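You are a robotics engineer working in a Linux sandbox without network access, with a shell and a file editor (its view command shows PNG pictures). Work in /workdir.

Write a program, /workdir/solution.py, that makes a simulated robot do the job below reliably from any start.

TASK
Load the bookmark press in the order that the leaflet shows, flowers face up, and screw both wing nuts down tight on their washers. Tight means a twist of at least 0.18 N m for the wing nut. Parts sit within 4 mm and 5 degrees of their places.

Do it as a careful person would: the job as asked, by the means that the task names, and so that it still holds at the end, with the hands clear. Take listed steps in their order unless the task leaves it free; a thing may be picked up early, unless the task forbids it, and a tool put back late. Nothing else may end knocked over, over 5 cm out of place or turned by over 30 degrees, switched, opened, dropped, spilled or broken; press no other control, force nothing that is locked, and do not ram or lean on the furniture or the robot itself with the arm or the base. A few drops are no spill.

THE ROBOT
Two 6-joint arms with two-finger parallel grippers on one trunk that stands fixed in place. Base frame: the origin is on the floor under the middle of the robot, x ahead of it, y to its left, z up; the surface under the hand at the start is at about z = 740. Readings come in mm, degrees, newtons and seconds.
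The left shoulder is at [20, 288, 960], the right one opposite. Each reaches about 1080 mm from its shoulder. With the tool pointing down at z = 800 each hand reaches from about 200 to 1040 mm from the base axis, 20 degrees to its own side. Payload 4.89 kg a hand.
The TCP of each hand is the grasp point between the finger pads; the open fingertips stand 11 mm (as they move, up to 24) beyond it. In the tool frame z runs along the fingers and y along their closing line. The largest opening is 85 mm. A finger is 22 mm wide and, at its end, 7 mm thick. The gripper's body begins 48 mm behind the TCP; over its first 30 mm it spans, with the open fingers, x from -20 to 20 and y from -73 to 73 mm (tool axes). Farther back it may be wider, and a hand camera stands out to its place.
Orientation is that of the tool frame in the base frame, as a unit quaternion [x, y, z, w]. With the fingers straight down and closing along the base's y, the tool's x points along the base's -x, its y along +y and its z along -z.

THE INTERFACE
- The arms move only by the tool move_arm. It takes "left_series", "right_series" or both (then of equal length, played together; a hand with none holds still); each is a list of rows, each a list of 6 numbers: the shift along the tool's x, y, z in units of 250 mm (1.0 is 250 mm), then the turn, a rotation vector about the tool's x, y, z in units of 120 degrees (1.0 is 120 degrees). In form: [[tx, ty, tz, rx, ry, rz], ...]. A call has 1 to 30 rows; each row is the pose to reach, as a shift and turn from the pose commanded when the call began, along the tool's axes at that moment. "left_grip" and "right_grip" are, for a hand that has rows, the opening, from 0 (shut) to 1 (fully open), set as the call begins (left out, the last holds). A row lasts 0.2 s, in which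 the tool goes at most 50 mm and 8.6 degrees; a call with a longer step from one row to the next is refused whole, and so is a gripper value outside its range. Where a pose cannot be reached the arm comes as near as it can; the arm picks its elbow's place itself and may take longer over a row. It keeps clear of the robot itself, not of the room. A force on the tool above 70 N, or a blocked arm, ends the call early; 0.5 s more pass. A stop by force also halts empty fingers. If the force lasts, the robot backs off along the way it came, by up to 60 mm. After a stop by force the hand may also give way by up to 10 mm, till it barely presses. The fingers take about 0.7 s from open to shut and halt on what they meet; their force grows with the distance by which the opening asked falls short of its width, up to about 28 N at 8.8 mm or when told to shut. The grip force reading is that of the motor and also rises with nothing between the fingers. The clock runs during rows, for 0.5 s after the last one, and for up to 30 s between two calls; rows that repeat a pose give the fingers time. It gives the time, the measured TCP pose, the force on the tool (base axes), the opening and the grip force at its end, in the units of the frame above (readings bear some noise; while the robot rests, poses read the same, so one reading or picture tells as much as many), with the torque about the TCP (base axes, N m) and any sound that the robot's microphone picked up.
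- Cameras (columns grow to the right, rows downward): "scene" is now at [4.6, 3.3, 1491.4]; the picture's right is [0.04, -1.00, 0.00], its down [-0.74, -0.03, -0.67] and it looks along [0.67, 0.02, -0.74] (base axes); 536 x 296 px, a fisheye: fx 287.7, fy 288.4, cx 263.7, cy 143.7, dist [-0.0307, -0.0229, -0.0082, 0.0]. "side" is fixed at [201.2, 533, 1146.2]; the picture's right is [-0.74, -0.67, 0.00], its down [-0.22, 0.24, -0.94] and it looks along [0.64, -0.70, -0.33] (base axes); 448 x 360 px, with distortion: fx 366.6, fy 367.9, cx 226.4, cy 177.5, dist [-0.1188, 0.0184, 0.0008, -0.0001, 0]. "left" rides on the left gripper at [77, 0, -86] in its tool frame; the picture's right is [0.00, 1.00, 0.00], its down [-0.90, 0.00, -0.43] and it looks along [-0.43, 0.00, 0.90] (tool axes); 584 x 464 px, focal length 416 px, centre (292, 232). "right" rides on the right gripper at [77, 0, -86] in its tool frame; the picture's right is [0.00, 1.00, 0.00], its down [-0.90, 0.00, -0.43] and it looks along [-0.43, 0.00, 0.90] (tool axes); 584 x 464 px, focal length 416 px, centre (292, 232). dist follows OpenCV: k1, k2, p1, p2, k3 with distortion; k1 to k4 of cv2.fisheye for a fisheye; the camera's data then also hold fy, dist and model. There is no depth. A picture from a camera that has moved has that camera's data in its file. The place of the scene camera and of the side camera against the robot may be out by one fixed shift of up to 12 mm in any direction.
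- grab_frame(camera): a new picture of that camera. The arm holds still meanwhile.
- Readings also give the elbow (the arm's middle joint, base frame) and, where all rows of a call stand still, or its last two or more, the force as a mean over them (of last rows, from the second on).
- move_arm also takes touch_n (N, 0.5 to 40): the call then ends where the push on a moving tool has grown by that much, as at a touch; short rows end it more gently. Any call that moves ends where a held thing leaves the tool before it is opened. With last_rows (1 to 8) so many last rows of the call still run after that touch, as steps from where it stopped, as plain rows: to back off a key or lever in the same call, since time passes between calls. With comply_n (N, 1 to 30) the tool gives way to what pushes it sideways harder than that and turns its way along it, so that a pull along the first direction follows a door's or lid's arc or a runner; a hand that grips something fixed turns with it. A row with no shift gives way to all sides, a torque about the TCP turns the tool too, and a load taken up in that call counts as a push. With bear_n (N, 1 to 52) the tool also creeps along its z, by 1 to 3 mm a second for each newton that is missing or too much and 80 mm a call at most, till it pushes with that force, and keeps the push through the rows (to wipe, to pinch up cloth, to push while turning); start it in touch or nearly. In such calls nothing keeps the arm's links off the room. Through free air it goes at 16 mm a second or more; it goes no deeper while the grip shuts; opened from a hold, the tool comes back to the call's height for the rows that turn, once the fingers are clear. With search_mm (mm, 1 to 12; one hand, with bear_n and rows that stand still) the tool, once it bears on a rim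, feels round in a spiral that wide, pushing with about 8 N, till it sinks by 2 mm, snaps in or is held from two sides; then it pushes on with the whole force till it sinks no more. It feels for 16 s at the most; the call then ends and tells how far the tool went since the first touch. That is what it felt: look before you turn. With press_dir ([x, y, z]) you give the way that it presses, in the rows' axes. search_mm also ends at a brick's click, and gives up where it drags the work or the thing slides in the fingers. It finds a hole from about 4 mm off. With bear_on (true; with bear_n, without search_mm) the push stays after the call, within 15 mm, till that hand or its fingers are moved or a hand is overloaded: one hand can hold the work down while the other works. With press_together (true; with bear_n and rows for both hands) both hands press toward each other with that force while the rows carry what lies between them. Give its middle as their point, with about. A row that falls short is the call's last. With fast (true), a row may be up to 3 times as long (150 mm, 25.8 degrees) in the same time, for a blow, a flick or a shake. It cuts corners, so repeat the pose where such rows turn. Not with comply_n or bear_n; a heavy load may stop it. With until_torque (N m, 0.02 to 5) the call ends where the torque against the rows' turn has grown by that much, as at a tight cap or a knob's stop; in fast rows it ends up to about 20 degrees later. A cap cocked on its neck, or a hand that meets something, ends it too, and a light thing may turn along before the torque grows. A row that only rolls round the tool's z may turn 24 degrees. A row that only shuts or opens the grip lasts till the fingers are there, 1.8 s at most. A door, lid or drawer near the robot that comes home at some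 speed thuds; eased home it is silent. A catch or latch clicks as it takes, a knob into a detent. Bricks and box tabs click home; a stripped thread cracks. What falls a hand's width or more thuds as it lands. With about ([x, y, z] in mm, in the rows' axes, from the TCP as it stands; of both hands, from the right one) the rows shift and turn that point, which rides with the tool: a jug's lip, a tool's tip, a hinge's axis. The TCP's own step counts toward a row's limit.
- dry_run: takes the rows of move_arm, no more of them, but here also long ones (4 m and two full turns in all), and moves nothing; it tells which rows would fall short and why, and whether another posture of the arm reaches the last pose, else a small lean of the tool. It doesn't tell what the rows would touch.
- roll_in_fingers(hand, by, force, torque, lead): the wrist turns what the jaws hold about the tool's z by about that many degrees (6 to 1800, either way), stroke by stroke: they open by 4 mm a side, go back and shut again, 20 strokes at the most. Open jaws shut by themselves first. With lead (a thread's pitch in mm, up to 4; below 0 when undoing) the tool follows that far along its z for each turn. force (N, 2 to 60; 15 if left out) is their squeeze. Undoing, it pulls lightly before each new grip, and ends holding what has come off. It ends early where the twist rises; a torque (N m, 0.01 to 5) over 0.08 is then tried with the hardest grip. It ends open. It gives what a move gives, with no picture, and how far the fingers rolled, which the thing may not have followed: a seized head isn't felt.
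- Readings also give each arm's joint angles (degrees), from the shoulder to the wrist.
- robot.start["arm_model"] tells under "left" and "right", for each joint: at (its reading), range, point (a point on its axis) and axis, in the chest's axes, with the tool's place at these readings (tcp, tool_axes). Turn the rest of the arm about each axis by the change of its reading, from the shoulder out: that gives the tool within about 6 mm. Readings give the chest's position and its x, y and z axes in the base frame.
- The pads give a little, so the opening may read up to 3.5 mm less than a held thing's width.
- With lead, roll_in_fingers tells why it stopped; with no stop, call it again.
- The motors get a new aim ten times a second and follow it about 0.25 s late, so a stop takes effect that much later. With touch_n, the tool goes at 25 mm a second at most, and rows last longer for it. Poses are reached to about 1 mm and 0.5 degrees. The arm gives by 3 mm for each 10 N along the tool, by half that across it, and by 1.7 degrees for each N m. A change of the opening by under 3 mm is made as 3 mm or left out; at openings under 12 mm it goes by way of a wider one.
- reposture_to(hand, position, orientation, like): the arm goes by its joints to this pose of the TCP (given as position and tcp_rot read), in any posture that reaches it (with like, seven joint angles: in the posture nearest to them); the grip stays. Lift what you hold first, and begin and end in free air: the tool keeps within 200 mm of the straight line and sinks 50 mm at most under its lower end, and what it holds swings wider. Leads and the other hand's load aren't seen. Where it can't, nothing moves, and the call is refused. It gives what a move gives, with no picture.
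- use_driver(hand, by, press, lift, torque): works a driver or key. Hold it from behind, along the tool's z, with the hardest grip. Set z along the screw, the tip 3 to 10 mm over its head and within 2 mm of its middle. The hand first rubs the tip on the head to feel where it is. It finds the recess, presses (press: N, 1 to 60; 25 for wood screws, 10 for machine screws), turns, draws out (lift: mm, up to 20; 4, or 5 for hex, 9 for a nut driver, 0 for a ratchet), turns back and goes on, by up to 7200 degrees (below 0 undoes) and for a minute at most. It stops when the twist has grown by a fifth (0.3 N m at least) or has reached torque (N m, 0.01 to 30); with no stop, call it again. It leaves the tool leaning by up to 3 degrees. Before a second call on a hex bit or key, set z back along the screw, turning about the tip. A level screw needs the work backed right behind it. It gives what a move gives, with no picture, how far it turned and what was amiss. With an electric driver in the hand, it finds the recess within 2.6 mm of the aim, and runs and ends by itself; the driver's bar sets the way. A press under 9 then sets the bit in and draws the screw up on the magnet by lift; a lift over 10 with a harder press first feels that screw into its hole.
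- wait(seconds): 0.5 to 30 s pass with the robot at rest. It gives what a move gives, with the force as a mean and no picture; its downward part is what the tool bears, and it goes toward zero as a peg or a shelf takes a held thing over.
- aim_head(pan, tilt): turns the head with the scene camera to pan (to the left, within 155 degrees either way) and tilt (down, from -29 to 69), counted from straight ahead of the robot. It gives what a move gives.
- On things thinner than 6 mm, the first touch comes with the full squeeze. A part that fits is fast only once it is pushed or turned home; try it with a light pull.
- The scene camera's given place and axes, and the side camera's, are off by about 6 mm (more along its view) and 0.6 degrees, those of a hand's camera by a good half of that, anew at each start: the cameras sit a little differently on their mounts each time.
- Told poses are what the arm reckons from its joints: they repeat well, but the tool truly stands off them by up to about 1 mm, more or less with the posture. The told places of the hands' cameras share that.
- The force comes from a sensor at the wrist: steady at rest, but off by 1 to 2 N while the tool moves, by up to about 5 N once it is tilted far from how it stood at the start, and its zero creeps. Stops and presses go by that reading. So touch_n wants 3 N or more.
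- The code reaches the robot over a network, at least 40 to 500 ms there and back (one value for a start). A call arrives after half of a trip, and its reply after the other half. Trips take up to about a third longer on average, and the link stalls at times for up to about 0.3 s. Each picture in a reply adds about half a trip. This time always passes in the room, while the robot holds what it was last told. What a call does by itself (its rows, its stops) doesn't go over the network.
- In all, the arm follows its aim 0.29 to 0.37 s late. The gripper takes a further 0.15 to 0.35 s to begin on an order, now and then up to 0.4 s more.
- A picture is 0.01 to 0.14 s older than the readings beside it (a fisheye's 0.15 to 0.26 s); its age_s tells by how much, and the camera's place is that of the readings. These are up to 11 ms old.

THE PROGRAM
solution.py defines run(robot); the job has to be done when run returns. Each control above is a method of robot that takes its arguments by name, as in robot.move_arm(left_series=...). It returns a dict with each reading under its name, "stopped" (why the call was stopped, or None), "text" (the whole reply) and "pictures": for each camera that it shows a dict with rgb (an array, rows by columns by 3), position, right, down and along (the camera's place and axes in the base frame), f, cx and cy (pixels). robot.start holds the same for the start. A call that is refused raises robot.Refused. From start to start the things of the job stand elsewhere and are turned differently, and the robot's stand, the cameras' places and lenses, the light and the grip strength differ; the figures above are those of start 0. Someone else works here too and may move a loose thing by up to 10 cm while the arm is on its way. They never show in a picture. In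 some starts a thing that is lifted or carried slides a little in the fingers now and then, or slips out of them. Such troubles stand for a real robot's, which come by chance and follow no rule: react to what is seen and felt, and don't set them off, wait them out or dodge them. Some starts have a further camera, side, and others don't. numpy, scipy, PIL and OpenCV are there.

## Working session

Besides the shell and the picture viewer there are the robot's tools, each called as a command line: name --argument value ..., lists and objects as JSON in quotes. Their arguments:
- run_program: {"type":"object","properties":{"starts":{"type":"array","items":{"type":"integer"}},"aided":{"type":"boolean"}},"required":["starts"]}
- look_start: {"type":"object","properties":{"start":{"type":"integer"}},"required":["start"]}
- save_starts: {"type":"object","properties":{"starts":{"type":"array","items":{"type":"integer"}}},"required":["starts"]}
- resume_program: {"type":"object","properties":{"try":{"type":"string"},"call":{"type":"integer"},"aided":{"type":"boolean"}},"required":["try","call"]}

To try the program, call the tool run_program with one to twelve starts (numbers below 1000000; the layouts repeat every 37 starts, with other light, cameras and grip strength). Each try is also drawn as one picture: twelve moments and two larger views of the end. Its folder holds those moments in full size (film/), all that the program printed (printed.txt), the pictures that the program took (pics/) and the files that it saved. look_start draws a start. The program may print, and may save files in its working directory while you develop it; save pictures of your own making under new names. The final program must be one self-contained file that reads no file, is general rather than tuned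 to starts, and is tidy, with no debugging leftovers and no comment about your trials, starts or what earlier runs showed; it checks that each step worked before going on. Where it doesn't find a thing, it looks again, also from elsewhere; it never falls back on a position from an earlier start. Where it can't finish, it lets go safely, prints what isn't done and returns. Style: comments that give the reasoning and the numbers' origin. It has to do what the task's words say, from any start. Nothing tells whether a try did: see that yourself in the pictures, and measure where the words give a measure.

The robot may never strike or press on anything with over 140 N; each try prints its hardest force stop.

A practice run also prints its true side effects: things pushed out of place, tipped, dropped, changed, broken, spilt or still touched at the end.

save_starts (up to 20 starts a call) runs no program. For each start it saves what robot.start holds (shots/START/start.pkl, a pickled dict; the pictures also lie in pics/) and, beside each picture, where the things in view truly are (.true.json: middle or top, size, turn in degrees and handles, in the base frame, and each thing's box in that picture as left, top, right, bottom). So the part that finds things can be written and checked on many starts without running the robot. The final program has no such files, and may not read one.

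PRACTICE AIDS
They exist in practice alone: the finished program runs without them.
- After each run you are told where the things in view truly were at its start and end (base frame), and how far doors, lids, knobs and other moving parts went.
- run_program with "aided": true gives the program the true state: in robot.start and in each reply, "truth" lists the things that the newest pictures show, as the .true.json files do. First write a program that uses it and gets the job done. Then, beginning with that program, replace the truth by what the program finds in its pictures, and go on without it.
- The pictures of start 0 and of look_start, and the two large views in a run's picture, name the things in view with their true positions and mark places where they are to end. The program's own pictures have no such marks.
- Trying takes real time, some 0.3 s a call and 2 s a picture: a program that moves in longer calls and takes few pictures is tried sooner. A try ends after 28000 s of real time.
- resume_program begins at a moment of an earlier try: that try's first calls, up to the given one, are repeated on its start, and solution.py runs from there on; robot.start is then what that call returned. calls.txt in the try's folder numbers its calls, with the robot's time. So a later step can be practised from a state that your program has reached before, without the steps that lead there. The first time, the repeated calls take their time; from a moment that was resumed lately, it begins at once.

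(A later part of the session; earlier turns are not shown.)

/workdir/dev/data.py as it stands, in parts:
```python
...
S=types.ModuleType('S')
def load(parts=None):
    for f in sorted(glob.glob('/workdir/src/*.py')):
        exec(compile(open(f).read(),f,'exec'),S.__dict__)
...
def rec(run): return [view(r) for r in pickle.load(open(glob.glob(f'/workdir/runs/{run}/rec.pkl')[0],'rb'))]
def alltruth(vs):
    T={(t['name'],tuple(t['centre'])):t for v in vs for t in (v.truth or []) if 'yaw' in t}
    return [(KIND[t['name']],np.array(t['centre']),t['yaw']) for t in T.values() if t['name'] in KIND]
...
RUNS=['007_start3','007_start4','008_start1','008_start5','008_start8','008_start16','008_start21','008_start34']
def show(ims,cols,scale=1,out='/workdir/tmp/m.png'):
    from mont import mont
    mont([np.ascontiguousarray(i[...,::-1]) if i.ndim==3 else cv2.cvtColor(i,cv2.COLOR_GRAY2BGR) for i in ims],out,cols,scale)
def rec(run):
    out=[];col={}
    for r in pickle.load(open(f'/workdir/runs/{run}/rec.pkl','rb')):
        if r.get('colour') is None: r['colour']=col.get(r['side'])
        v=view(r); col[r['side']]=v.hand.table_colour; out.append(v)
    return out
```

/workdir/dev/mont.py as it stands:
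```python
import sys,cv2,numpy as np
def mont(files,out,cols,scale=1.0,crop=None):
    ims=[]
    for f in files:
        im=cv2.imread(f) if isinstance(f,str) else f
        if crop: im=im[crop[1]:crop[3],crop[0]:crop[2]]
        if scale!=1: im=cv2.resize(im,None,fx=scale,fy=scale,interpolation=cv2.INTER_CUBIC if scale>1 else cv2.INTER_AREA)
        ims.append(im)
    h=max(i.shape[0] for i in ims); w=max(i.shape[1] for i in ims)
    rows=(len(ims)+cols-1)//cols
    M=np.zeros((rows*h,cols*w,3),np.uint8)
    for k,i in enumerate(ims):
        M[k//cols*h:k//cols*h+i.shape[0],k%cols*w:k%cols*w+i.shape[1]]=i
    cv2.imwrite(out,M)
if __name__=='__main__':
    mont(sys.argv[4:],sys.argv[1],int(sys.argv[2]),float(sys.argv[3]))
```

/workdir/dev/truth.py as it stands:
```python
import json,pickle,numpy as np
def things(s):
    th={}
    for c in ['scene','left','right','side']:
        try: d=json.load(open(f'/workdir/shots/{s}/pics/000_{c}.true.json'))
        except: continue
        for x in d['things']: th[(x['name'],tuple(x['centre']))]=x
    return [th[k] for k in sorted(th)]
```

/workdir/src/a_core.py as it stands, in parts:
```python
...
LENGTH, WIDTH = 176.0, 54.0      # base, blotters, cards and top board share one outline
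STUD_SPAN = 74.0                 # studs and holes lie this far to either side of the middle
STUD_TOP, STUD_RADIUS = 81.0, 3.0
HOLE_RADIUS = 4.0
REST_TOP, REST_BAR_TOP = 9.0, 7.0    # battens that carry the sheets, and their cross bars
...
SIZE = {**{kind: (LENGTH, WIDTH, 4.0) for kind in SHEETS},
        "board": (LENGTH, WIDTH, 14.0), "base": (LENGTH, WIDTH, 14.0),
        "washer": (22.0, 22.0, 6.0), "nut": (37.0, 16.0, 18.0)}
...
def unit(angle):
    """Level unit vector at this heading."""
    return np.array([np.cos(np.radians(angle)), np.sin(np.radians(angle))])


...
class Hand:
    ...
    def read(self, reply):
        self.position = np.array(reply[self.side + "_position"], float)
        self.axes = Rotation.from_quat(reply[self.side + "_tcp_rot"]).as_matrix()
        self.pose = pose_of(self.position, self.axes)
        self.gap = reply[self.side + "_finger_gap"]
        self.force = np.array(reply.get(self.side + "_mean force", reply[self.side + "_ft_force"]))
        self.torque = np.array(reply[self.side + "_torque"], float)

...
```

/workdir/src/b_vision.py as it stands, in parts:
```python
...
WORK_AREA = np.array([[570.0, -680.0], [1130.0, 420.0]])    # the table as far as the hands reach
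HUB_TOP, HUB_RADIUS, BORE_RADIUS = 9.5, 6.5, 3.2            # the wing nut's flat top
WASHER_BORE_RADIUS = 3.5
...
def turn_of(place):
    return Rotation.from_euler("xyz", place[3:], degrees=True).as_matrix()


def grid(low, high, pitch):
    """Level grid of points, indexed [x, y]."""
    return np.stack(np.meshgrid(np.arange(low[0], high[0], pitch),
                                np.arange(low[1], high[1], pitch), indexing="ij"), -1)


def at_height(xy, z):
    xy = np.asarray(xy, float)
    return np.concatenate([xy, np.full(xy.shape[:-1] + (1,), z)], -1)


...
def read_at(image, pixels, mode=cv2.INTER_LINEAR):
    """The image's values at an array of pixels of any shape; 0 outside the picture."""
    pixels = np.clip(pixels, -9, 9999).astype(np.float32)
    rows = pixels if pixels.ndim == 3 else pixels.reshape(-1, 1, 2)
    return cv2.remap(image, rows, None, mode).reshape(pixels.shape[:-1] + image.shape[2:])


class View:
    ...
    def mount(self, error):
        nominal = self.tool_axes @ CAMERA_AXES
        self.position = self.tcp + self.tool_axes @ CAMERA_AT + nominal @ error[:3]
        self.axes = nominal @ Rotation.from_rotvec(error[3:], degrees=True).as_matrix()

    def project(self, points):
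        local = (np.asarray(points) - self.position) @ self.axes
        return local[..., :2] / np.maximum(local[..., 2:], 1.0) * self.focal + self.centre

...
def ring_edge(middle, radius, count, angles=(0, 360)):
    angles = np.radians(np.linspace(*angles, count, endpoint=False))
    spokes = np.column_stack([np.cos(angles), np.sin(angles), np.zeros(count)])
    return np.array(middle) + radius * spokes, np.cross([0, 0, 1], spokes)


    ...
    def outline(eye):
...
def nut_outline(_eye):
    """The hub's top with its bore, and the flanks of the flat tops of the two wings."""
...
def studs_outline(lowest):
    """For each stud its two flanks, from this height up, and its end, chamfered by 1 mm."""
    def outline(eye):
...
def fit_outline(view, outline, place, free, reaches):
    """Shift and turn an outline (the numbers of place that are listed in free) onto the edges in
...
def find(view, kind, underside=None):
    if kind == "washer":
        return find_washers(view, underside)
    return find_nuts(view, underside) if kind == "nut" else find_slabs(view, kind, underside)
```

View /workdir/start0/pics/000_scene.png

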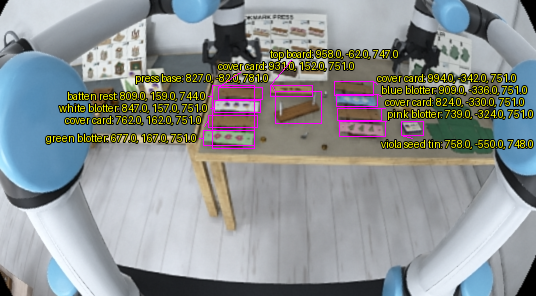

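```bash
cd /workdir/dev; cat > t5.py <<'E'
from data import *
vs=rec('008_start8')
print([(i,v.name,v.hand.side) for i,v in enumerate(vs)])
sel=[v for v in vs if v.name!='cal']
show([v.rgb for v in sel][:16],4,0.7)
E
python t5.py; cat cal0.py; cat reach.py | head -60; python -c "
import json;d=json.load(open('/workdir/shots/0/pics/000_scene.true.json'));print(d)"
```

```text
[(0, 'survey', 'left'), (1, 'survey', 'left'), (2, 'survey', 'left'), (3, 'cal', 'left'), (4, 'cal', 'left'), (5, 'cal', 'left'), (6, 'cal', 'left'), (7, 'cal', 'left'), (8, 'cal', 'left'), (9, 'survey', 'right'), (10, 'survey', 'right'), (11, 'survey', 'right'), (12, 'survey', 'right'), (13, 'cal', 'right'), (14, 'cal', 'right'), (15, 'cal', 'right'), (16, 'cal', 'right'), (17, 'cal', 'right'), (18, 'cal', 'right'), (19, 'leaflet', 'right'), (20, 'base', 'right'), (21, 'studs', 'right'), (22, 'thick washer', 'right'), (23, 'thick washer', 'right'), (24, 'wing nut', 'right'), (25, 'wing nut', 'right'), (26, 'top board', 'right')]
import pickle,numpy as np,cv2
from scipy.spatial.transform import Rotation as Rot
from scipy.optimize import least_squares
from mont import mont
np.set_printoptions(precision=3,suppress=True,linewidth=200)
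L=[l for l in pickle.load(open('../runs/005_start0/log.pkl','rb')) if l[0]=='cal']
def cam(c):
    M=np.array([c['right'],c['down'],c['along']]).T; u,s,v=np.linalg.svd(M); return np.array(c['position'],float),u@v
rel=[];
for n,s,p,R,c,t in L:
    cp,cR=cam(c); rel.append(np.r_[R.T@(cp-p),Rot.from_matrix(R.T@cR).as_euler('ZYX',degrees=True)])
print(np.mean(rel,0),np.std(rel,0))
def proj(P,cp,cR,c,x=np.zeros(8)):
    cp=cp+cR@x[:3]; cR=cR@Rot.from_rotvec(np.radians(x[3:6])).as_matrix()
    q=(P-cp)@cR; n=q[...,:2]/q[...,2:]; n=n*(1+x[7]*(n**2).sum(-1,keepdims=True)); return n*(c['f']+x[6])+[c['cx']-.5,c['cy']-.5]
res=0.33
xs=np.arange(630,900,res); ys=np.arange(60,270,res)
G=np.stack([*np.meshgrid(xs,ys,indexing='ij'),np.full((len(xs),len(ys)),753.)],-1)
O=[];V=[]
for n,s,p,R,c,t in L:
    uv=proj(G,*cam(c),c).astype(np.float32)
    O.append(cv2.remap(c['rgb'],uv[...,0],uv[...,1],cv2.INTER_CUBIC))
mont([o[...,::-1] for o in O],'../tmp/m.png',5,0.45)
pts=[np.array([cx,cy])+k*36*np.array([np.cos(np.radians(a)),np.sin(np.radians(a))]) for cx,cy,a in((677,167,-94),(847,157,-92)) for k in(-1,0,1)]
obs=[];h=55
for j,p in enumerate(pts):
    i0,j0=int((p[0]-630)/res),int((p[1]-60)/res); ref=0 if j<3 else 4
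    T=O[ref][i0-h:i0+h+1,j0-h:j0+h+1]
    for k,o in enumerate(O):
        W=o[max(i0-h-35,0):i0+h+36,j0-h-35:j0+h+36]; m=cv2.matchTemplate(W,T,cv2.TM_CCOEFF_NORMED); _,mx,_,(b,a)=cv2.minMaxLoc(m)
        if mx>0.9 and 0<a<70 and 0<b<70:
            da=.5*(m[a-1,b]-m[a+1,b])/(m[a-1,b]-2*mx+m[a+1,b]); db=.5*(m[a,b-1]-m[a,b+1])/(m[a,b-1]-2*mx+m[a,b+1])
            P=np.array([630+(i0+a-35+da)*res,60+(j0+b-35+db)*res,753]); obs.append((j,k,proj(P,*cam(L[k][4]),L[k][4])))
print(len(obs))
for free in ([0,1,2,3,4,5],[0,1,2,3,4,5,6],[0,1,2,3,4,5,6,7]):
  for use in (range(10),[0,1,2,3,4,5,9]):
    def f(v):
        x=np.zeros(8); x[free]=v[:len(free)]; P=np.c_[v[len(free):-1].reshape(-1,2),np.full(6,753+v[-1])]
        return np.r_[np.concatenate([proj(P[j],*cam(L[k][4]),L[k][4],x)-uv for j,k,uv in obs if k in use]),v[-1]*.1]
    r=least_squares(f,np.r_[np.zeros(len(free)),np.ravel(pts),0])
    print(r.x[:len(free)],'dz',r.x[-1].round(2),'rms',np.std(r.fun).round(3),np.abs(r.fun).max().round(2), r.x[len(free):-1].reshape(-1,2)[[1,4]].ravel())
print()
Mn=Rot.from_euler('ZYX',[90,0,-25.46],degrees=True).as_matrix()
A=[];B=[]
for l in pickle.load(open('../runs/005_start0/log.pkl','rb')):
    n,s,p,R,c,t=l; cp,cR=cam(c); Rt=cR@Mn.T
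    print(n,s,p,cp-p-Rt@[77.2,0,-86.2])
cam0=cam
for l in L:
    n,s,p,R,c,t=l; cp,cR=cam0(c); c['position']=p+cR@Mn.T@[77.2,0,-86.2]
for use in (range(10),[0,1,2,3,4,5,9]):
    free=[0,1,2,3,4,5]
    r=least_squares(f,np.r_[np.zeros(len(free)),np.ravel(pts),0])
    print(r.x[:len(free)],'dz',r.x[-1].round(2),'rms',np.std(r.fun).round(3),np.abs(r.fun).max().round(2), r.x[len(free):-1].reshape(-1,2)[[1,4]].ravel())
from truth import *
from PIL import Image,ImageDraw
W=300;H=230;sc=0.3
M=Image.new('RGB',(W*6,H*7),'white')
for s in range(37):
    out=[];im=Image.new('RGB',(W,H),'white');d=ImageDraw.Draw(im)
    P=lambda x,y:((350-y)*sc,(1200-x)*sc)
    for sy in(420,-420):
        d.line([P(60+920*np.cos(a),sy+920*np.sin(a)) for a in np.linspace(-1.3,1.3,60)],fill='red' if sy>0 else 'blue')
    for x in [t for t in things(s) if 'yaw' in t]:
        c=np.array(x['centre'][:2]);dl=np.linalg.norm(c-[60,420]);dr=np.linalg.norm(c-[60,-420])
        a=np.radians(x['yaw']);u=np.array([np.cos(a),np.sin(a)]);v=np.array([-u[1],u[0]])
        pts=[P(*(c+u*i*x['size'][0]/2+v*j*x['size'][1]/2)) for i,j in((1,1),(1,-1),(-1,-1),(-1,1))]
        col={'press':'black','top':'orange','cover':'brown','white':'gray','thick':'gold','wing':'purple','batten':None,'viola':None}.get(x['name'].split()[0],x['name'].split()[0])
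        d.polygon(pts,fill=col,outline='black' if col is None else col)
        if x['name']=='press base': out.append(f"base L{dl:.0f} R{dr:.0f}")
        elif min(dl,dr)>915 and x['name'] not in('batten rest',): out.append(f"{x['name'].split()[0]} {min(dl,dr):.0f}")
    print(s,len(things(s)),out)
    d.text((3,3),str(s),fill='black'); d.rectangle([0,0,W-1,H-1],outline='gray'); M.paste(im,(s%6*W,s//6*H))
M.save('/workdir/tmp/m.png')
{'time_s': 0.0, 'things': [{'name': 'press base', 'centre': [827.0, -82.0, 781.0], 'size': [176.0, 54.0, 81.0], 'yaw': -63.0, 'tilt': 0, 'foot_top_z': [740.0, 821.0], 'box': [275, 91, 321, 123]}, {'name': 'white blotter', 'centre': [847.0, 157.0, 751.0], 'size': [176.0, 54.0, 4.0], 'yaw': -92.0, 'tilt': 0, 'foot_top_z': [749.0, 753.0], 'box': [214, 100, 260, 112]}, {'name': 'cover card', 'centre': [931.0, 152.0, 751.0], 'size': [176.0, 54.0, 4.0], 'yaw': -94.0, 'tilt': 0, 'foot_top_z': [749.0, 753.0], 'box': [218, 87, 262, 99]}, {'name': 'pink blotter', 'centre': [739.0, -324.0, 751.0], 'size': [176.0, 54.0, 4.0], 'yaw': -95.0, 'tilt': 0, 'foot_top_z': [749.0, 753.0], 'box': [339, 121, 385, 136]}, {'name': 'cover card', 'centre': [824.0, -330.0, 751.0], 'size': [176.0, 54.0, 4.0], 'yaw': -93.0, 'tilt': 0, 'foot_top_z': [749.0, 753.0], 'box': [337, 108, 381, 120]}, {'name': 'blue blotter', 'centre': [909.0, -336.0, 751.0], 'size': [176.0, 54.0, 4.0], 'yaw': -93.0, 'tilt': 0, 'foot_top_z': [749.0, 753.0], 'box': [336, 94, 377, 106]}, {'name': 'cover card', 'centre': [994.0, -342.0, 751.0], 'size': [176.0, 54.0, 4.0], 'yaw': -95.0, 'tilt': 0, 'foot_top_z': [749.0, 753.0], 'box': [334, 81, 373, 95]}, {'name': 'green blotter', 'centre': [677.0, 167.0, 751.0], 'size': [176.0, 54.0, 4.0], 'yaw': -94.0, 'tilt': 0, 'foot_top_z': [749.0, 753.0], 'box':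 [203, 130, 254, 145]}, {'name': 'cover card', 'centre': [762.0, 162.0, 751.0], 'size': [176.0, 54.0, 4.0], 'yaw': -92.0, 'tilt': 0, 'foot_top_z': [749.0, 753.0], 'box': [208, 115, 257, 127]}, {'name': 'top board', 'centre': [958.0, -62.0, 747.0], 'size': [176.0, 54.0, 14.0], 'yaw': -91.0, 'tilt': 0, 'foot_top_z': [740.0, 754.0], 'box': [270, 85, 312, 96]}, {'name': 'thick washer', 'centre': [677.0, 44.0, 743.0], 'size': [22.0, 22.0, 6.0], 'yaw': 7.0, 'tilt': 0, 'foot_top_z': [740.0, 746.0]}, {'name': 'thick washer', 'centre': [649.0, -171.0, 743.0], 'size': [22.0, 22.0, 6.0], 'yaw': 60.0, 'tilt': 0, 'foot_top_z': [740.0, 746.0]}, {'name': 'wing nut', 'centre': [695.0, -102.0, 749.0], 'size': [37.0, 16.0, 18.0], 'yaw': -49.0, 'tilt': 0, 'foot_top_z': [740.0, 758.0]}, {'name': 'wing nut', 'centre': [933.0, -206.0, 749.0], 'size': [37.0, 16.0, 18.0], 'yaw': 165.0, 'tilt': 0, 'foot_top_z': [740.0, 758.0]}, {'name': 'batten rest', 'centre': [809.0, 159.0, 744.0], 'size': [108.0, 340.0, 9.0], 'yaw': -93.0, 'tilt': 0, 'foot_top_z': [740.0, 749.0], 'box': [212, 85, 254, 148]}, {'name': 'viola seed tin', 'centre': [758.0, -550.0, 748.0], 'size': [85.0, 55.0, 17.0], 'yaw': -82.0, 'tilt': 0, 'foot_top_z': [740.0, 757.0], 'box': [401, 121, 423, 135]}]}
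```

View /workdir/tmp/m.png

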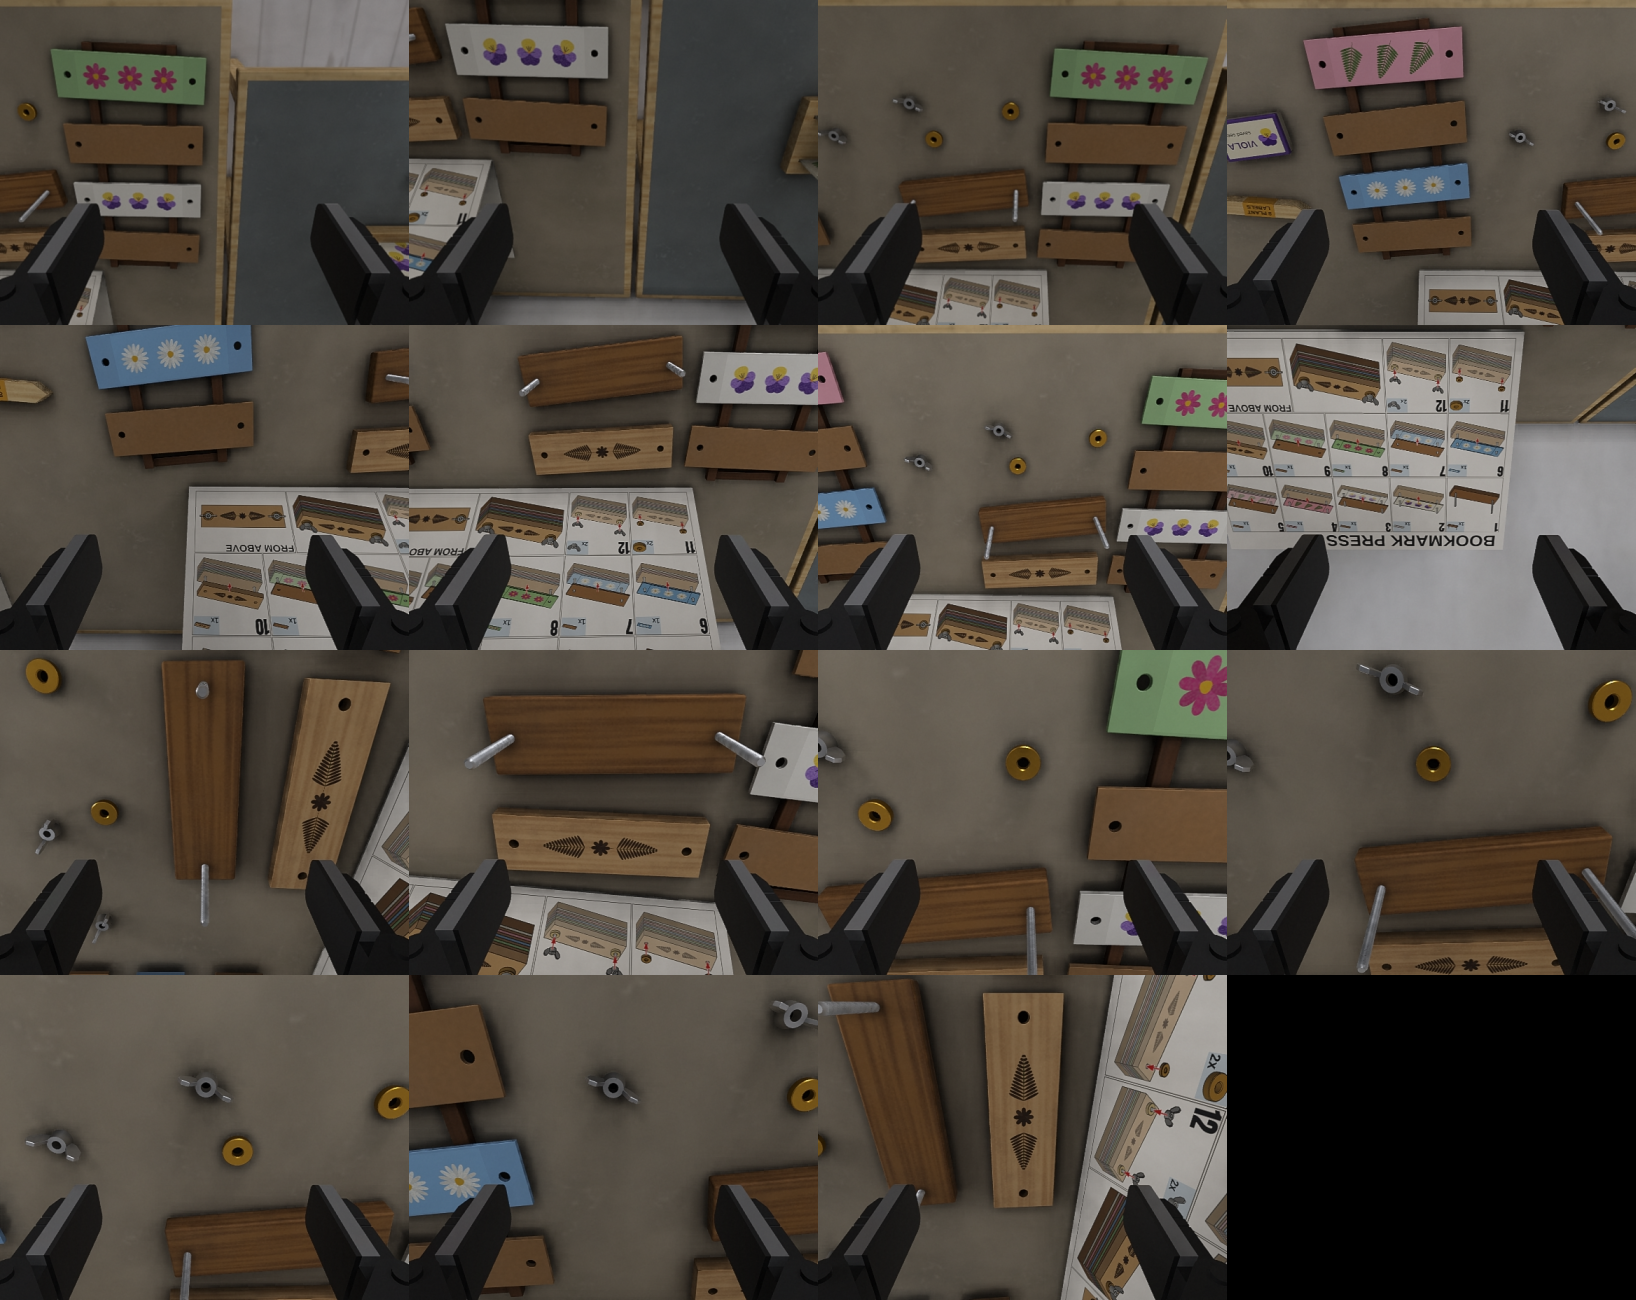

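```bash
cd /workdir/dev; python - <<'E'
from truth import *
for s in range(37):
    T=things(s); o=[]
    for x in T:
        if x['name'] in('press base','top board'): o.append('%s(%d,%d,%d)'%(x['name'][:1].upper(),*x['centre'][:2],x['yaw']))
    for x in T:
        if x['name'] in('wing nut','thick washer'): o.append('%s(%d,%d)'%('n' if 'nut' in x['name'] else 'w',*x['centre'][:2]))
    r=[x for x in T if x['name']=='batten rest']
    print(s,' '.join(o),' '.join('R(%d,%d,%d)'%(*x['centre'][:2],x['yaw']) for x in r))
E
```

```text
0 P(827,-82,-63) T(958,-62,-91) w(649,-171) w(677,44) n(695,-102) n(933,-206) R(809,159,-93)
1 P(801,-132,-83) T(946,-121,-92) w(710,-214) w(732,-85) n(653,-50) n(653,6) R(819,-388,-109)
2 P(822,-124,-86) T(951,-151,-81) w(711,-245) w(734,-60) n(666,-158) n(747,-116) R(817,-398,-92)
3 P(850,-207,-95) T(941,-184,-84) w(781,-286) w(788,-179) n(722,-149) n(995,-64) R(834,-427,-86)
4 P(894,-89,-89) T(1020,-128,-89) w(679,44) w(892,-210) n(699,-12) n(795,-45) R(876,158,-83)
5 P(832,-97,-74) T(961,-114,-91) w(642,-115) w(753,-163) n(638,-50) n(713,-118) R(803,-398,-88)
6 P(827,-91,88) T(913,-164,-85) w(675,-170) w(759,-221) n(690,-266) n(752,-74) R(815,-391,-81)
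7 P(864,-233,-93) T(954,-242,-92) w(684,-266) w(764,-145) n(666,-201) n(725,-345) R(801,-480,-89) R(816,14,-88)
8 P(847,-143,-84) T(940,-144,-87) w(728,-76) w(765,-178) n(717,-201) n(759,-305) R(794,-460,-85)
9 P(819,-96,-70) T(944,-126,-91) w(695,-11) w(720,-186) n(695,-112) n(770,-246) R(803,-411,-98)
10 P(831,-109,-92) T(927,-127,-96) w(737,-127) w(831,-241) n(650,-198) n(710,-30) R(870,-389,-78)
11 P(794,-158,-92) T(940,-107,-105) w(671,-33) w(833,-26) n(712,-215) n(769,-22) R(798,-390,-102) R(813,108,-88)
12 P(823,-89,-83) T(954,-57,-94) w(638,-120) w(973,68) n(713,-71) n(736,-142) R(794,148,-88)
13 P(807,-122,-66) T(936,-133,-81) w(698,-130) w(737,-264) n(638,-152) n(658,-86) R(805,105,-90)
14 P(786,-87,-44) T(911,-201,-89) w(652,-134) w(679,-263) n(661,-18) n(719,-205) R(791,-390,-92) R(792,112,-87)
15 P(852,-150,-90) T(977,-101,-96) w(689,-142) w(772,-23) n(726,-233) n(733,-155) R(819,122,-91)
16 P(789,-100,-88) T(902,-86,-94) w(680,-79) w(977,-114) n(678,-26) n(720,-226) R(797,-345,-87) R(805,140,-100)
17 P(840,-115,-93) T(964,-103,-91) w(685,-201) w(722,-60) n(741,-197) n(793,13) R(852,-358,-75)
18 P(665,-60,-88) T(892,-80,80) w(811,-140) w(929,48) n(755,-135) n(758,-71) R(799,-277,-94)
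19 P(769,-82,-3) T(937,-155,-91) w(638,4) w(731,-163) n(635,-177) n(764,-219) R(802,-370,-87)
20 P(833,-122,-101) T(938,-210,-95) w(699,-206) w(759,-26) n(641,-36) n(727,-84) R(832,115,-89)
21 P(840,-94,-86) T(921,-73,-86) w(667,-106) w(805,26) n(761,-55) n(937,-189) R(805,151,-89)
22 P(849,-142,-81) T(960,-128,-101) w(699,-140) w(714,-69) n(706,-289) n(772,-201) 
23 P(835,-114,-109) T(948,-95,-91) w(852,-237) w(930,-244) n(722,-71) n(745,-143) R(790,-385,-96) R(801,117,-91)
24 P(825,-66,-92) T(949,-124,-97) w(698,-185) w(766,27) n(707,-2) n(726,-142) R(806,155,-90) R(822,-343,-88)
25 P(838,-199,-93) T(922,-190,-94) w(718,-167) w(734,-211) n(647,-184) n(731,-295) R(808,-445,-95)
26 P(838,-72,-99) T(937,-63,-81) w(725,-4) w(726,-119) n(642,-16) n(671,-85) R(790,-297,-93)
27 P(843,-104,101) T(947,-205,-93) w(667,-23) w(880,-246) n(705,-101) n(738,-193) R(817,110,-95)
28 P(833,-98,-89) T(914,-39,-87) w(640,-73) w(759,-155) n(609,132) n(687,-15) R(799,-334,-92) R(805,155,-90)
29 P(885,-78,-103) T(977,-97,-93) w(714,-164) w(766,-173) n(769,41) n(874,50) R(843,170,-92)
30 P(804,-130,-97) T(893,-148,94) w(643,-351) w(654,-96) n(708,-54) n(731,-177) R(905,-378,-94)
31 P(768,-170,-3) T(928,-192,-90) w(763,-60) w(806,-233) n(646,-103) n(714,-246) R(801,121,-91)
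32 P(848,-149,-83) T(942,-131,-89) w(758,-50) w(777,-145) n(646,-65) n(758,-253) R(784,87,-90) R(800,-412,-95)
33 P(831,-112,-86) T(933,-130,-90) w(680,-23) w(918,-12) n(680,-182) n(721,-112) R(794,-349,-80)
34 P(751,-80,8) T(938,-159,-111) w(640,-196) w(712,-9) n(754,-205) n(830,-239) R(820,115,-88)
35 P(854,-199,-100) T(990,-185,-94) w(924,-245) n(750,-187) n(759,-130) R(855,55,-90)
36 P(798,-190,-120) T(915,-224,-90) w(647,-172) w(669,-327) n(656,-236) n(684,-124) R(790,22,-90) R(797,-480,-78)
```

```bash
cd /workdir; cat > src/c_calibrate.py <<'E'


def match_patch(template, view, middle, reach, pitch):
    """The pixel at which a view shows the middle of this top view of a patch, or None."""
    half = (len(template) - 1) / 2 * pitch + reach
    area = at_height(middle[:2] + grid((-half, -half), (half + 0.01, half + 0.01), pitch), middle[2])
    match = cv2.matchTemplate(read_at(view.rgb, view.project(area), cv2.INTER_CUBIC), template,
                              cv2.TM_CCOEFF_NORMED)
    i, j = np.unravel_index(match.argmax(), match.shape)
    if match[i, j] < 0.9 or min(i, j) == 0 or max(i, j) == len(match) - 1:
        return None
    between = [0.5 * (a - c) / (a - 2 * b + c) for a, b, c in (match[i - 1:i + 2, j],
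                                                                 match[i, j - 1:j + 2])]
    return view.project(middle + [*((np.array([i, j]) + between) * pitch - reach), 0])


def fit_mount(views, blotter):
    """The camera's mounting error that makes all views agree on where the blotter's three flowers
    are, and what misfit is left, in pixels. The first view is the pattern for the others."""
    pitch, error = 0.4, views[0].hand.mount_error
    flowers = at_height([blotter.xy + along * unit(blotter.yaw) for along in (-36, 0, 36)],
                        blotter.z + SIZE[blotter.kind][2])
    patch = at_height(grid((-16, -16), (16.01, 16.01), pitch), 0)
    for reach in (14, 4):
        sightings = []
        for number, flower in enumerate(flowers):
            template = read_at(views[0].rgb, views[0].project(flower + patch), cv2.INTER_CUBIC)
            pixels = [(view, match_patch(template, view, flower, reach, pitch)) for view in views]
            sightings += [(view, number, pixel) for view, pixel in pixels if pixel is not None]

        def misses(values):
            for view in views:
                view.mount(values[:6])
            flowers[:, :2] = values[6:].reshape(-1, 2)
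            return np.concatenate([view.project(flowers[number]) - pixel
                                   for view, number, pixel in sightings])

        if any(sum(seen is view for seen, _, _ in sightings) < 2 for view in views):
            return error, np.inf
        values = least_squares(misses, np.append(error, flowers[:, :2])).x
        error, misfit = values[:6], misses(values).std()
    return error, misfit
E
cd dev; cat > t6.py <<'E'
from data import *
import time
out={}
for r in RUNS[2:]:
    vs=rec(r); T=alltruth(vs)
    for side,k in(('left','green'),('right','pink')):
        c=[v for v in vs if v.name=='cal' and v.hand.side==side]; c=[c[2]]+c[:2]+c[3:]
        b=S.find(c[0],k,749)
        if not b: b=S.find(c[1],k,749); print('second view')
        t0=time.time(); e,m=S.fit_mount(c,b[0]); out[r,side]=e
        t=[t for t in T if t[0]==k][0]
        F=[S.find(v,k) for v in c]
        print(r,side,e,round(m,2),round(time.time()-t0,1),t[1:],np.array([f[0].place[[0,1,2,5]] for f in F if f]).mean(0),np.array([f[0].place[[0,1,2,5]] for f in F if f]).std(0))
pickle.dump(out,open('mounts.pkl','wb'))
E
python t6.py
```

```text
second viewTraceback (most recent call last):
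  File "/workdir/dev/t6.py", line 10, in <module>
    t0=time.time(); e,m=S.fit_mount(c,b[0]); out[r,side]=e
                                      ~^^^
IndexError: list index out of range
```

```bash
cd /workdir/dev; cat > t5.py <<'E'
from data import *
vs=rec('008_start1')
c=[v for v in vs if v.name=='cal'][:6]
pal=np.array([[90,90,90],[40,40,40],[80,30,0],[255,255,255],[255,130,200],[60,120,255],[60,220,60],[170,100,40],[240,200,120],[140,50,20],[255,220,0],[0,255,255],[0,0,0]],np.uint8)
ims=[(v.rgb*(0.6+0.4*v.clear[...,None])+60*(1-v.clear[...,None])*np.array([1,0,0])).astype(np.uint8) for v in c]+[pal[v.labels] for v in c[:3]]
show(ims,3,0.8)
E
python t5.py
```

```text
(no output)
```

View /workdir/tmp/m.png

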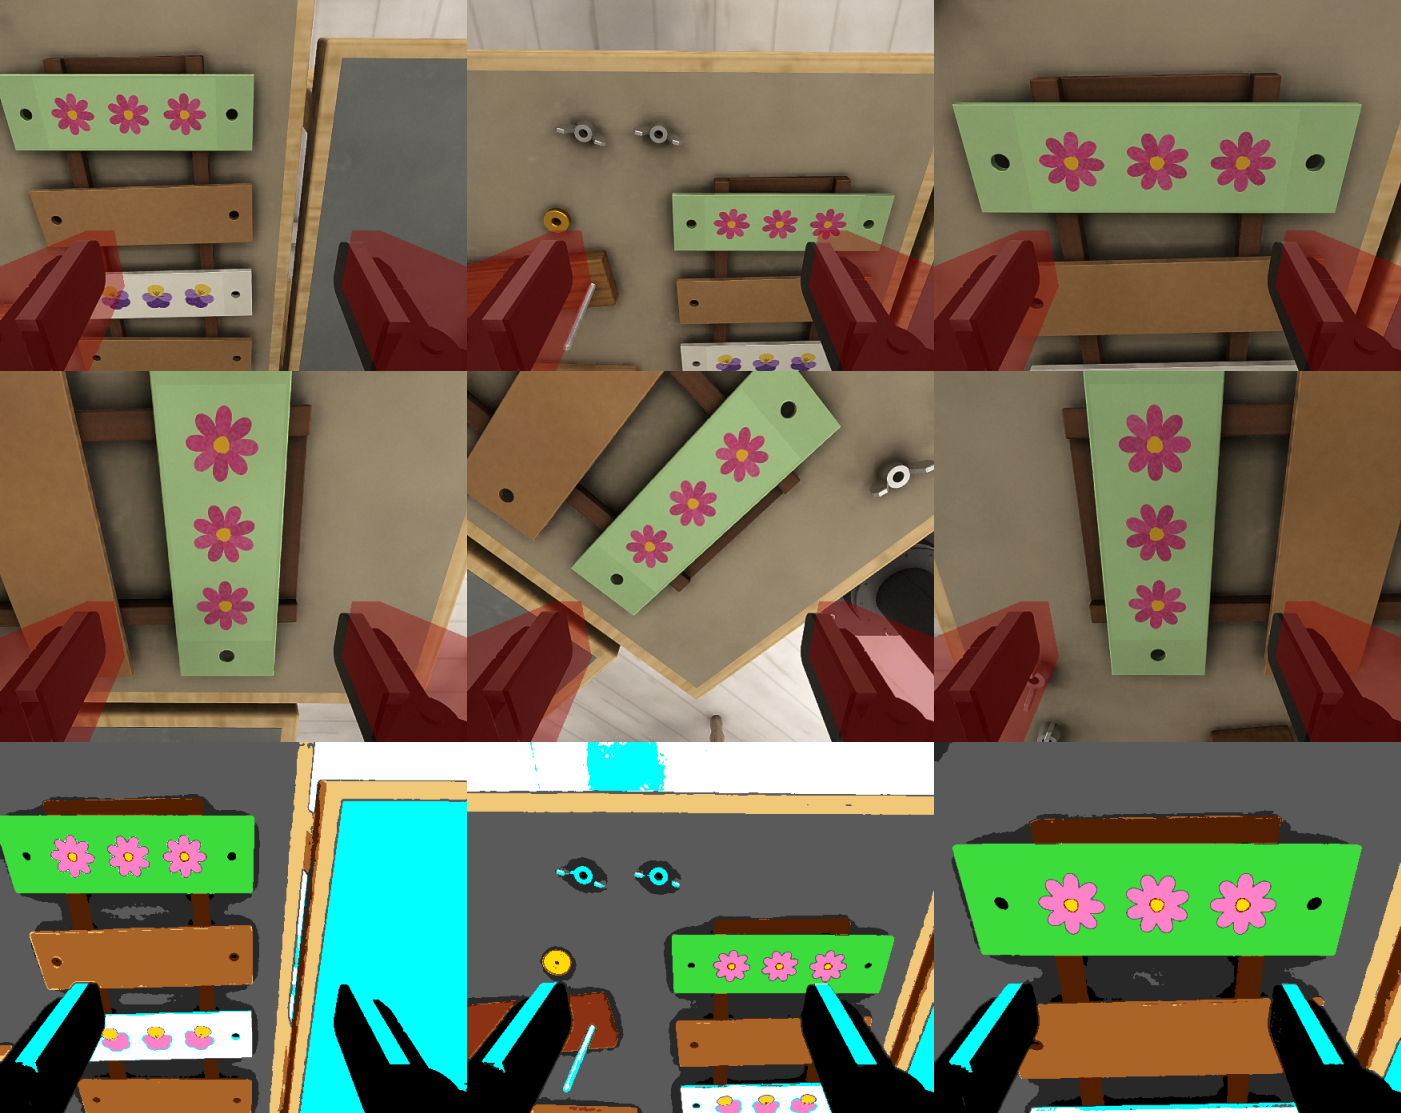

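```bash
cd /workdir/dev; python - <<'E'
s=open('t6.py').read()
s=s.replace("b=S.find(c[0],k,749)","b=S.find(c[0],k)").replace("b=S.find(c[1],k,749)","b=S.find(c[1],k)").replace("t0=time.time();","b[0].place[2]=749; t0=time.time();")
s=s.replace("F=[S.find(v,k) for v in c]","c=[view(dict(v.rec,mount=e)) for v in c]; F=[S.find(v,k) for v in c]")
open('t6.py','w').write(s)
E
python t6.py
```

```text
008_start1 left [ 5.14 -0.27 -0.5  -0.09 -0.06 -0.25] 0.16 1.6 (array([728., 103., 751.]), -90.0) [727.58 103.12 748.59 -89.64] [0.14 0.11 0.15 0.07]
008_start1 right [-4.17 -1.09  3.81 -0.1   0.28 -0.06] 0.11 1.2 (array([ 694., -345.,  751.]), -110.0) [ 694.64 -344.25  748.87   69.91] [0.18 0.22 0.32 0.01]
008_start5 left [ 2.4  -0.03  5.02 -0.06  0.04 -0.44] 0.21 1.0 (array([673., 105., 751.]), -91.0) [673.06 104.81 748.35 -90.9 ] [0.12 0.25 0.13 0.05]
008_start5 right [-3.42 -0.11 -5.32 -0.27  0.21 -0.13] 0.22 2.0 (array([ 671., -403.,  751.]), -89.0) [ 670.95 -403.03  749.22  -88.84] [0.11 0.26 0.17 0.03]
008_start8 left [-1.05  3.78  3.42  0.11 -0.15  0.06] 0.19 1.6 (array([685.,  62., 751.]), -93.0) [684.73  63.99 748.73  26.66] [ 0.34  5.4   0.08 84.86]
008_start8 right [ 0.77  0.08  2.83 -0.19 -0.25 -0.08] 0.23 1.8 (array([ 662., -473.,  751.]), -86.0) [ 661.95 -472.41  748.07  -85.63] [0.27 0.22 0.13 0.05]
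008_start16 left [-3.33  0.16  7.76 -0.    0.27  0.23] 0.15 1.1 (array([675., 163., 751.]), -101.0) [674.57 163.23 748.58  79.09] [0.13 0.15 0.08 0.02]
008_start16 right [-1.13 -1.74 -4.19 -0.14 -0.05  0.09] 0.09 1.7 (array([ 665., -352.,  751.]), -88.0) [ 665.12 -352.41  748.47  -88.11] [0.16 0.17 0.1  0.03]
008_start21 left [ 0.11 -0.35  6.91  0.17  0.04  0.44] 0.16 1.6 (array([673., 149., 751.]), -90.0) [673.26 149.17 748.57 -90.18] [0.13 0.09 0.09 0.02]
008_start21 right [ 3.51  2.05  1.81  0.04 -0.1   0.1 ] 0.23 1.5 (array([ 664., -296.,  751.]), -96.0) [ 664.16 -296.19  748.53   83.48] [0.18 0.12 0.11 0.03]
008_start34 left [ 2.16  0.95 -1.41 -0.41  0.15  0.49] 0.11 1.3 (array([688., 110., 751.]), -89.0) [687.45 112.44 748.48 -89.03] [0.16 5.92 0.06 0.03]
008_start34 right [ 1.42 -2.7   4.89  0.05 -0.04 -0.07] 0.19 1.2 (array([ 689., -342.,  751.]), -113.0) [ 688.93 -341.9   748.96   66.97] [0.13 0.28 0.28 0.02]
```

```bash
cd /workdir/dev; cat >> data.py <<'E'
def crec(run):
    M=pickle.load(open('/workdir/dev/mounts.pkl','rb')); return [view(dict(v.rec,mount=M[run,v.hand.side])) for v in rec(run)]
def ortho(v,c,yaw,z,hx,hy,p=0.2):
    g=S.grid((-hx,-hy),(hx+.01,hy+.01),p)@np.array([S.unit(yaw),S.unit(yaw+90)])+c[:2]
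    return S.read_at(v.rgb,v.project(S.at_height(g,z)),cv2.INTER_CUBIC)
E
cat > t7.py <<'E'
from data import *
res={}; ims=[]
for r in RUNS[2:]:
    vs=crec(r)
    for v in vs:
        if v.name not in('cal','top board'): continue
        for k in (['green','pink','card'] if v.name=='cal' else ['board']):
            for f in S.find(v,k,749 if k!='board' else 740):
                if f.quality<1.05: continue
                t=S.SIZE[k][2]; P=[]
                for e in(1,-1):
                    c=np.r_[f.xy+e*74*S.unit(f.yaw),f.z+t]
                    p,seen,found=S.fit_outline(v,lambda eye:[S.ring_edge((0,0,0),4,32)],[*c,0,0,0],(0,1),(3,2,2))
                    # radius
                    a=np.linspace(0,360,24,endpoint=False); rr=np.arange(2,6,.05)
                    pts=p[:3]+rr[None,:,None]*np.c_[np.cos(np.radians(a)),np.sin(np.radians(a)),0*a][:,None]
                    pr=S.read_at(v.contrast,v.project(pts),cv2.INTER_CUBIC).mean(0); g=np.linalg.norm(pr[6:]-pr[:-6],axis=1)
                    P.append((p,rr[g.argmax()+3],found[0]*seen[0]))
                    if len(ims)<16 and np.random.rand()<.15: ims.append(ortho(v,p,0,c[2],8,8,.1))
                if min(P[0][2],P[1][2])>.7: res.setdefault(k,[]).append([np.linalg.norm(P[0][0]-P[1][0])/2,P[0][1],P[1][1],np.linalg.norm((P[0][0]+P[1][0])[:2]/2-f.xy)])
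for k in res: print(k,len(res[k]),np.mean(res[k],0),np.std(res[k],0))
for r in RUNS[2:4]:
    for v in crec(r):
        if v.name=='thick washer':
            for f in S.find(v,'washer')[:1]: ims.append(ortho(v,f.xy,0,746,12,12,.15))
        if v.name=='wing nut':
            for f in S.find(v,'nut')[:1]: ims.append(ortho(v,f.xy,f.yaw,749.5,20,20,.25))
show(ims,8)
# triangulate nut hubs
for r in RUNS[2:]:
    vs=[v for v in crec(r) if v.hand.side=='right']; T=[t for t in alltruth(vs) if t[0]=='nut']
    for t in T:
        rays=[]
        for v in vs:
            if np.linalg.norm(v.position-t[1])<300:
                for f in S.find(v,'nut'):
                    if np.linalg.norm(f.xy-t[1][:2])<5:
                        p,_,fo=S.fit_outline(v,lambda e:S.nut_outline(e)[:2],f.place,(0,1),(2,1.5)); d=np.r_[p[:2],749.5]-v.position; rays.append((p[:2],d[:2]/d[2]))
        if len(rays)>2:
            A=np.vstack([np.c_[np.eye(2),-s] for p,s in rays]); b=np.concatenate([p for p,s in rays]); x=np.linalg.lstsq(A,b,rcond=None)[0]; print('hub',len(rays),x[:2]-t[1][:2],9.5+x[2],np.std(A@x-b).round(2))
E
python t7.py
```

```text
green 14 [72.93  4.13  4.13  0.13] [0.07 0.08 0.11 0.07]
pink 15 [72.96  4.05  4.11  0.15] [0.1  0.17 0.11 0.06]
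board 6 [72.91  4.01  4.07  0.18] [0.12 0.16 0.09 0.11]
card 1 [72.98  4.15  4.05  0.17] [0. 0. 0. 0.]
hub 4 [ 0.59 -0.81] 9.114490873428181 0.11
hub 4 [-0.43  0.42] 9.033326141478739 0.1
hub 3 [-0.2  -0.12] 8.36685781887661 0.05
hub 3 [-0.49 -0.4 ] 9.243342934333295 0.04
hub 4 [-0.03 -0.73] 8.805554419032347 0.05
hub 4 [ 0.1  -0.01] 8.666284640878404 0.11
hub 3 [ 0.53 -0.22] 8.38362178355601 0.13
hub 6 [ 0.04 -0.7 ] 8.870119009903988 0.14
```

View /workdir/tmp/m.png

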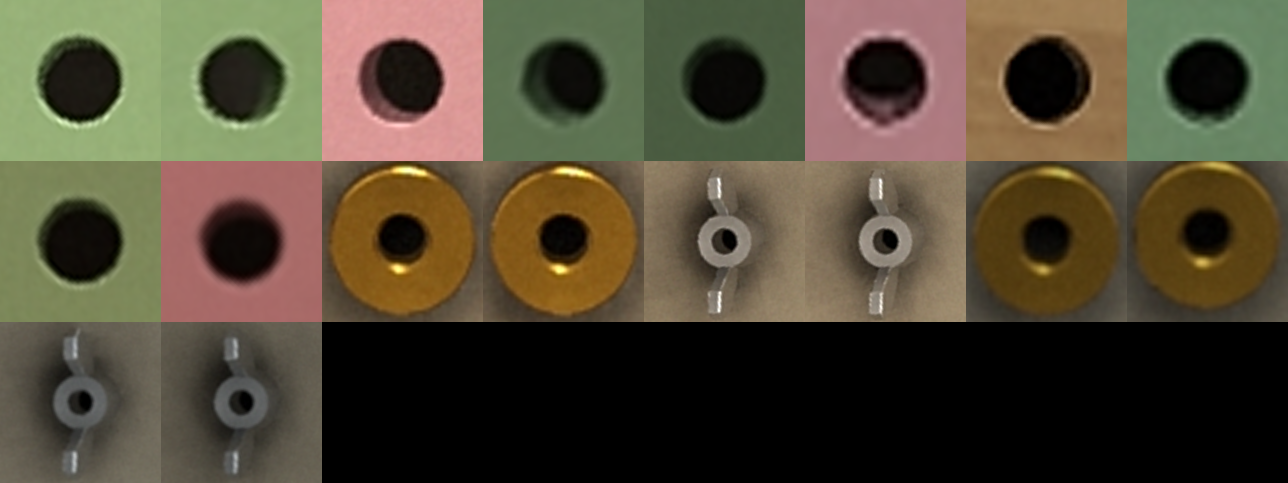

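```bash
cd /workdir; python - <<'E'
s=open('src/a_core.py').read()
s=s.replace("STUD_SPAN = 74.0 ","STUD_SPAN = 73.0 ").replace("HOLE_RADIUS = 4.0","HOLE_RADIUS = 4.2")
open('src/a_core.py','w').write(s)
s=open('src/b_vision.py').read()
s=s.replace("HUB_TOP, HUB_RADIUS, BORE_RADIUS = 9.5,","HUB_TOP, HUB_RADIUS, BORE_RADIUS = 9.0,")
open('src/b_vision.py','w').write(s)
E
cd dev; cat > t8.py <<'E'
from data import *
ims=[]
def draw(v,outline,place,im):
    for pts,_ in outline(S.turn_of(place).T@(v.position-place[:3])):
        for p in v.project(pts@S.turn_of(place).T+place[:3]): cv2.circle(im,tuple(np.round(((p+.5)*3-.5)*4).astype(int)),4,(255,0,0),-1,shift=2)
for r in RUNS[2:]:
    for v in crec(r):
        if v.name in('base','studs','wing nut','thick washer','top board'):
            for f in S.find(v,'base',740):
                o=S.studs_outline(16); p,seen,found=S.fit_outline(v,o,f.place,(0,1,5),(4,3,2))
                print(r,v.name,f.place[[0,1,5]],round(f.quality,2),(p-f.place)[[0,1,5]],seen,found)
                if v.name=='studs':
                    im=cv2.resize(v.rgb,None,fx=3,fy=3,interpolation=cv2.INTER_CUBIC); draw(v,o,p,im)
                    for e in(1,-1):
                        c=(v.project(np.r_[p[:2]+e*73*S.unit(p[5]),795])*3).astype(int); ims.append(cv2.getRectSubPix(im,(280,240),tuple(map(float,c))))
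show(ims,6,1)
E
python t8.py
```

```text
008_start1 base [ 801.43 -130.96  -82.65] 1.16 [-0.35  0.83  0.25] [1. 1. 1. 1. 1. 1.] [1.   1.   0.57 1.   1.   0.36]
008_start1 studs [ 801.46 -131.03  -82.61] 1.11 [-0.27 -0.2   0.04] [1. 1. 1. 1. 1. 1.] [1.   0.75 0.29 1.   1.   0.5 ]
008_start1 thick washer [ 802.46 -131.16  -82.56] 0.76 [-0.46 -0.21 -0.56] [0.88 0.88 0.   0.   0.   0.  ] [0.86 1.   0.   0.   0.   0.  ]
008_start1 wing nut [ 802.44 -131.55  -82.59] 0.66 [ 1.54 -0.34 -2.9 ] [0.   0.   0.   0.44 0.44 0.  ] [0.   0.   0.   0.86 1.   0.  ]
008_start5 base [832.75 -97.63 -74.33] 1.15 [0.11 0.05 0.06] [1. 1. 1. 1. 1. 1.] [0.94 0.94 0.64 1.   1.   1.  ]
008_start5 thick washer [833.59 -97.64 -74.42] 0.8 [-1.13 -0.34  0.09] [1.   1.   0.07 0.12 0.25 0.  ] [0.75 1.   1.   1.   1.   0.  ]
008_start8 base [ 846.56 -142.69  -83.61] 1.17 [0.11 0.71 0.  ] [1. 1. 1. 1. 1. 1.] [1.   0.94 0.79 1.   1.   0.29]
008_start8 studs [ 847.05 -142.35  -83.62] 1.07 [ 0.12 -0.62  0.3 ] [1. 1. 1. 1. 1. 1.] [0.94 0.62 0.   1.   1.   0.79]
008_start8 thick washer [ 847.24 -142.34  -83.67] 0.72 [-0.73 -0.01  0.9 ] [0.   0.   0.   0.81 0.81 0.  ] [0. 0. 0. 1. 1. 0.]
008_start8 thick washer [ 847.28 -142.36  -83.66] 0.99 [ 3.9   0.29 -3.71] [1. 1. 1. 0. 0. 0.] [1.   1.   0.57 0.   0.   0.  ]
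008_start8 wing nut [ 847.59 -142.16  -83.56] 0.74 [-1.83  0.29 -2.07] [0.62 0.62 0.   0.   0.   0.  ] [0.9 0.9 0.  0.  0.  0. ]
008_start8 top board [ 846.23 -142.75  -83.6 ] 1.01 [ 0.76  0.13 -0.27] [0.19 0.   0.   1.   1.   0.07] [1. 0. 0. 1. 1. 0.]
008_start16 base [ 788.3  -101.06  -87.8 ] 1.15 [0.21 0.27 0.07] [1. 1. 1. 1. 1. 1.] [1.   0.94 0.79 1.   1.   1.  ]
008_start16 studs [ 788.74 -100.76  -87.77] 1.06 [-0.09  0.37 -0.2 ] [1. 1. 1. 1. 1. 1.] [1.   0.75 0.64 1.   0.94 0.  ]
008_start16 thick washer [ 789.23 -100.84  -87.73] 0.85 [ 5.95  6.1  -9.41] [0.   0.   0.   0.69 0.69 0.  ] [0.   0.   0.   0.91 1.   0.  ]
008_start16 wing nut [ 789.5  -100.98  -87.67] 0.73 [-0.29 -0.02  0.36] [0.   0.   0.   0.94 0.94 0.  ] [0.   0.   0.   0.93 1.   0.  ]
008_start21 base [840.1  -94.14 -85.83] 1.14 [ 0.13  0.81 -0.09] [1. 1. 1. 1. 1. 1.] [1.   0.94 1.   1.   1.   0.36]
008_start21 studs [840.03 -93.97 -85.79] 1.11 [ 0.03 -0.69  0.27] [1. 1. 1. 1. 1. 1.] [0.94 1.   0.   1.   1.   0.57]
008_start21 thick washer [840.18 -94.37 -85.85] 0.67 [-0.76  1.25  0.79] [0.   0.   0.   1.   0.81 0.  ] [0.   0.   0.   0.94 0.92 0.  ]
008_start21 thick washer [835.16 -24.86 -85.84] 0.59 [ 1.06  2.17 -1.51] [0.25 0.19 0.   1.   1.   1.  ] [0.   0.33 0.   0.31 0.12 0.07]
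008_start21 wing nut [840.6  -94.29 -85.77] 0.93 [-17.93   0.72 -13.8 ] [0.   0.06 0.   1.   1.   1.  ] [0.   0.   0.   1.   1.   0.71]
008_start21 top board [839.99 -93.92 -85.82] 0.92 [ 0.39  0.2  -0.13] [1. 1. 1. 1. 1. 1.] [1.   1.   0.64 1.   1.   1.  ]
008_start34 base [750.35 -80.01   7.61] 1.15 [ 0.19 -0.14 -0.08] [1. 1. 1. 1. 1. 1.] [1.   0.81 0.71 1.   1.   1.  ]
008_start34 studs [750.54 -80.21   7.58] 1.12 [ 0.26  0.43 -0.11] [1. 1. 1. 1. 1. 1.] [0.88 1.   0.   0.88 1.   0.79]
```

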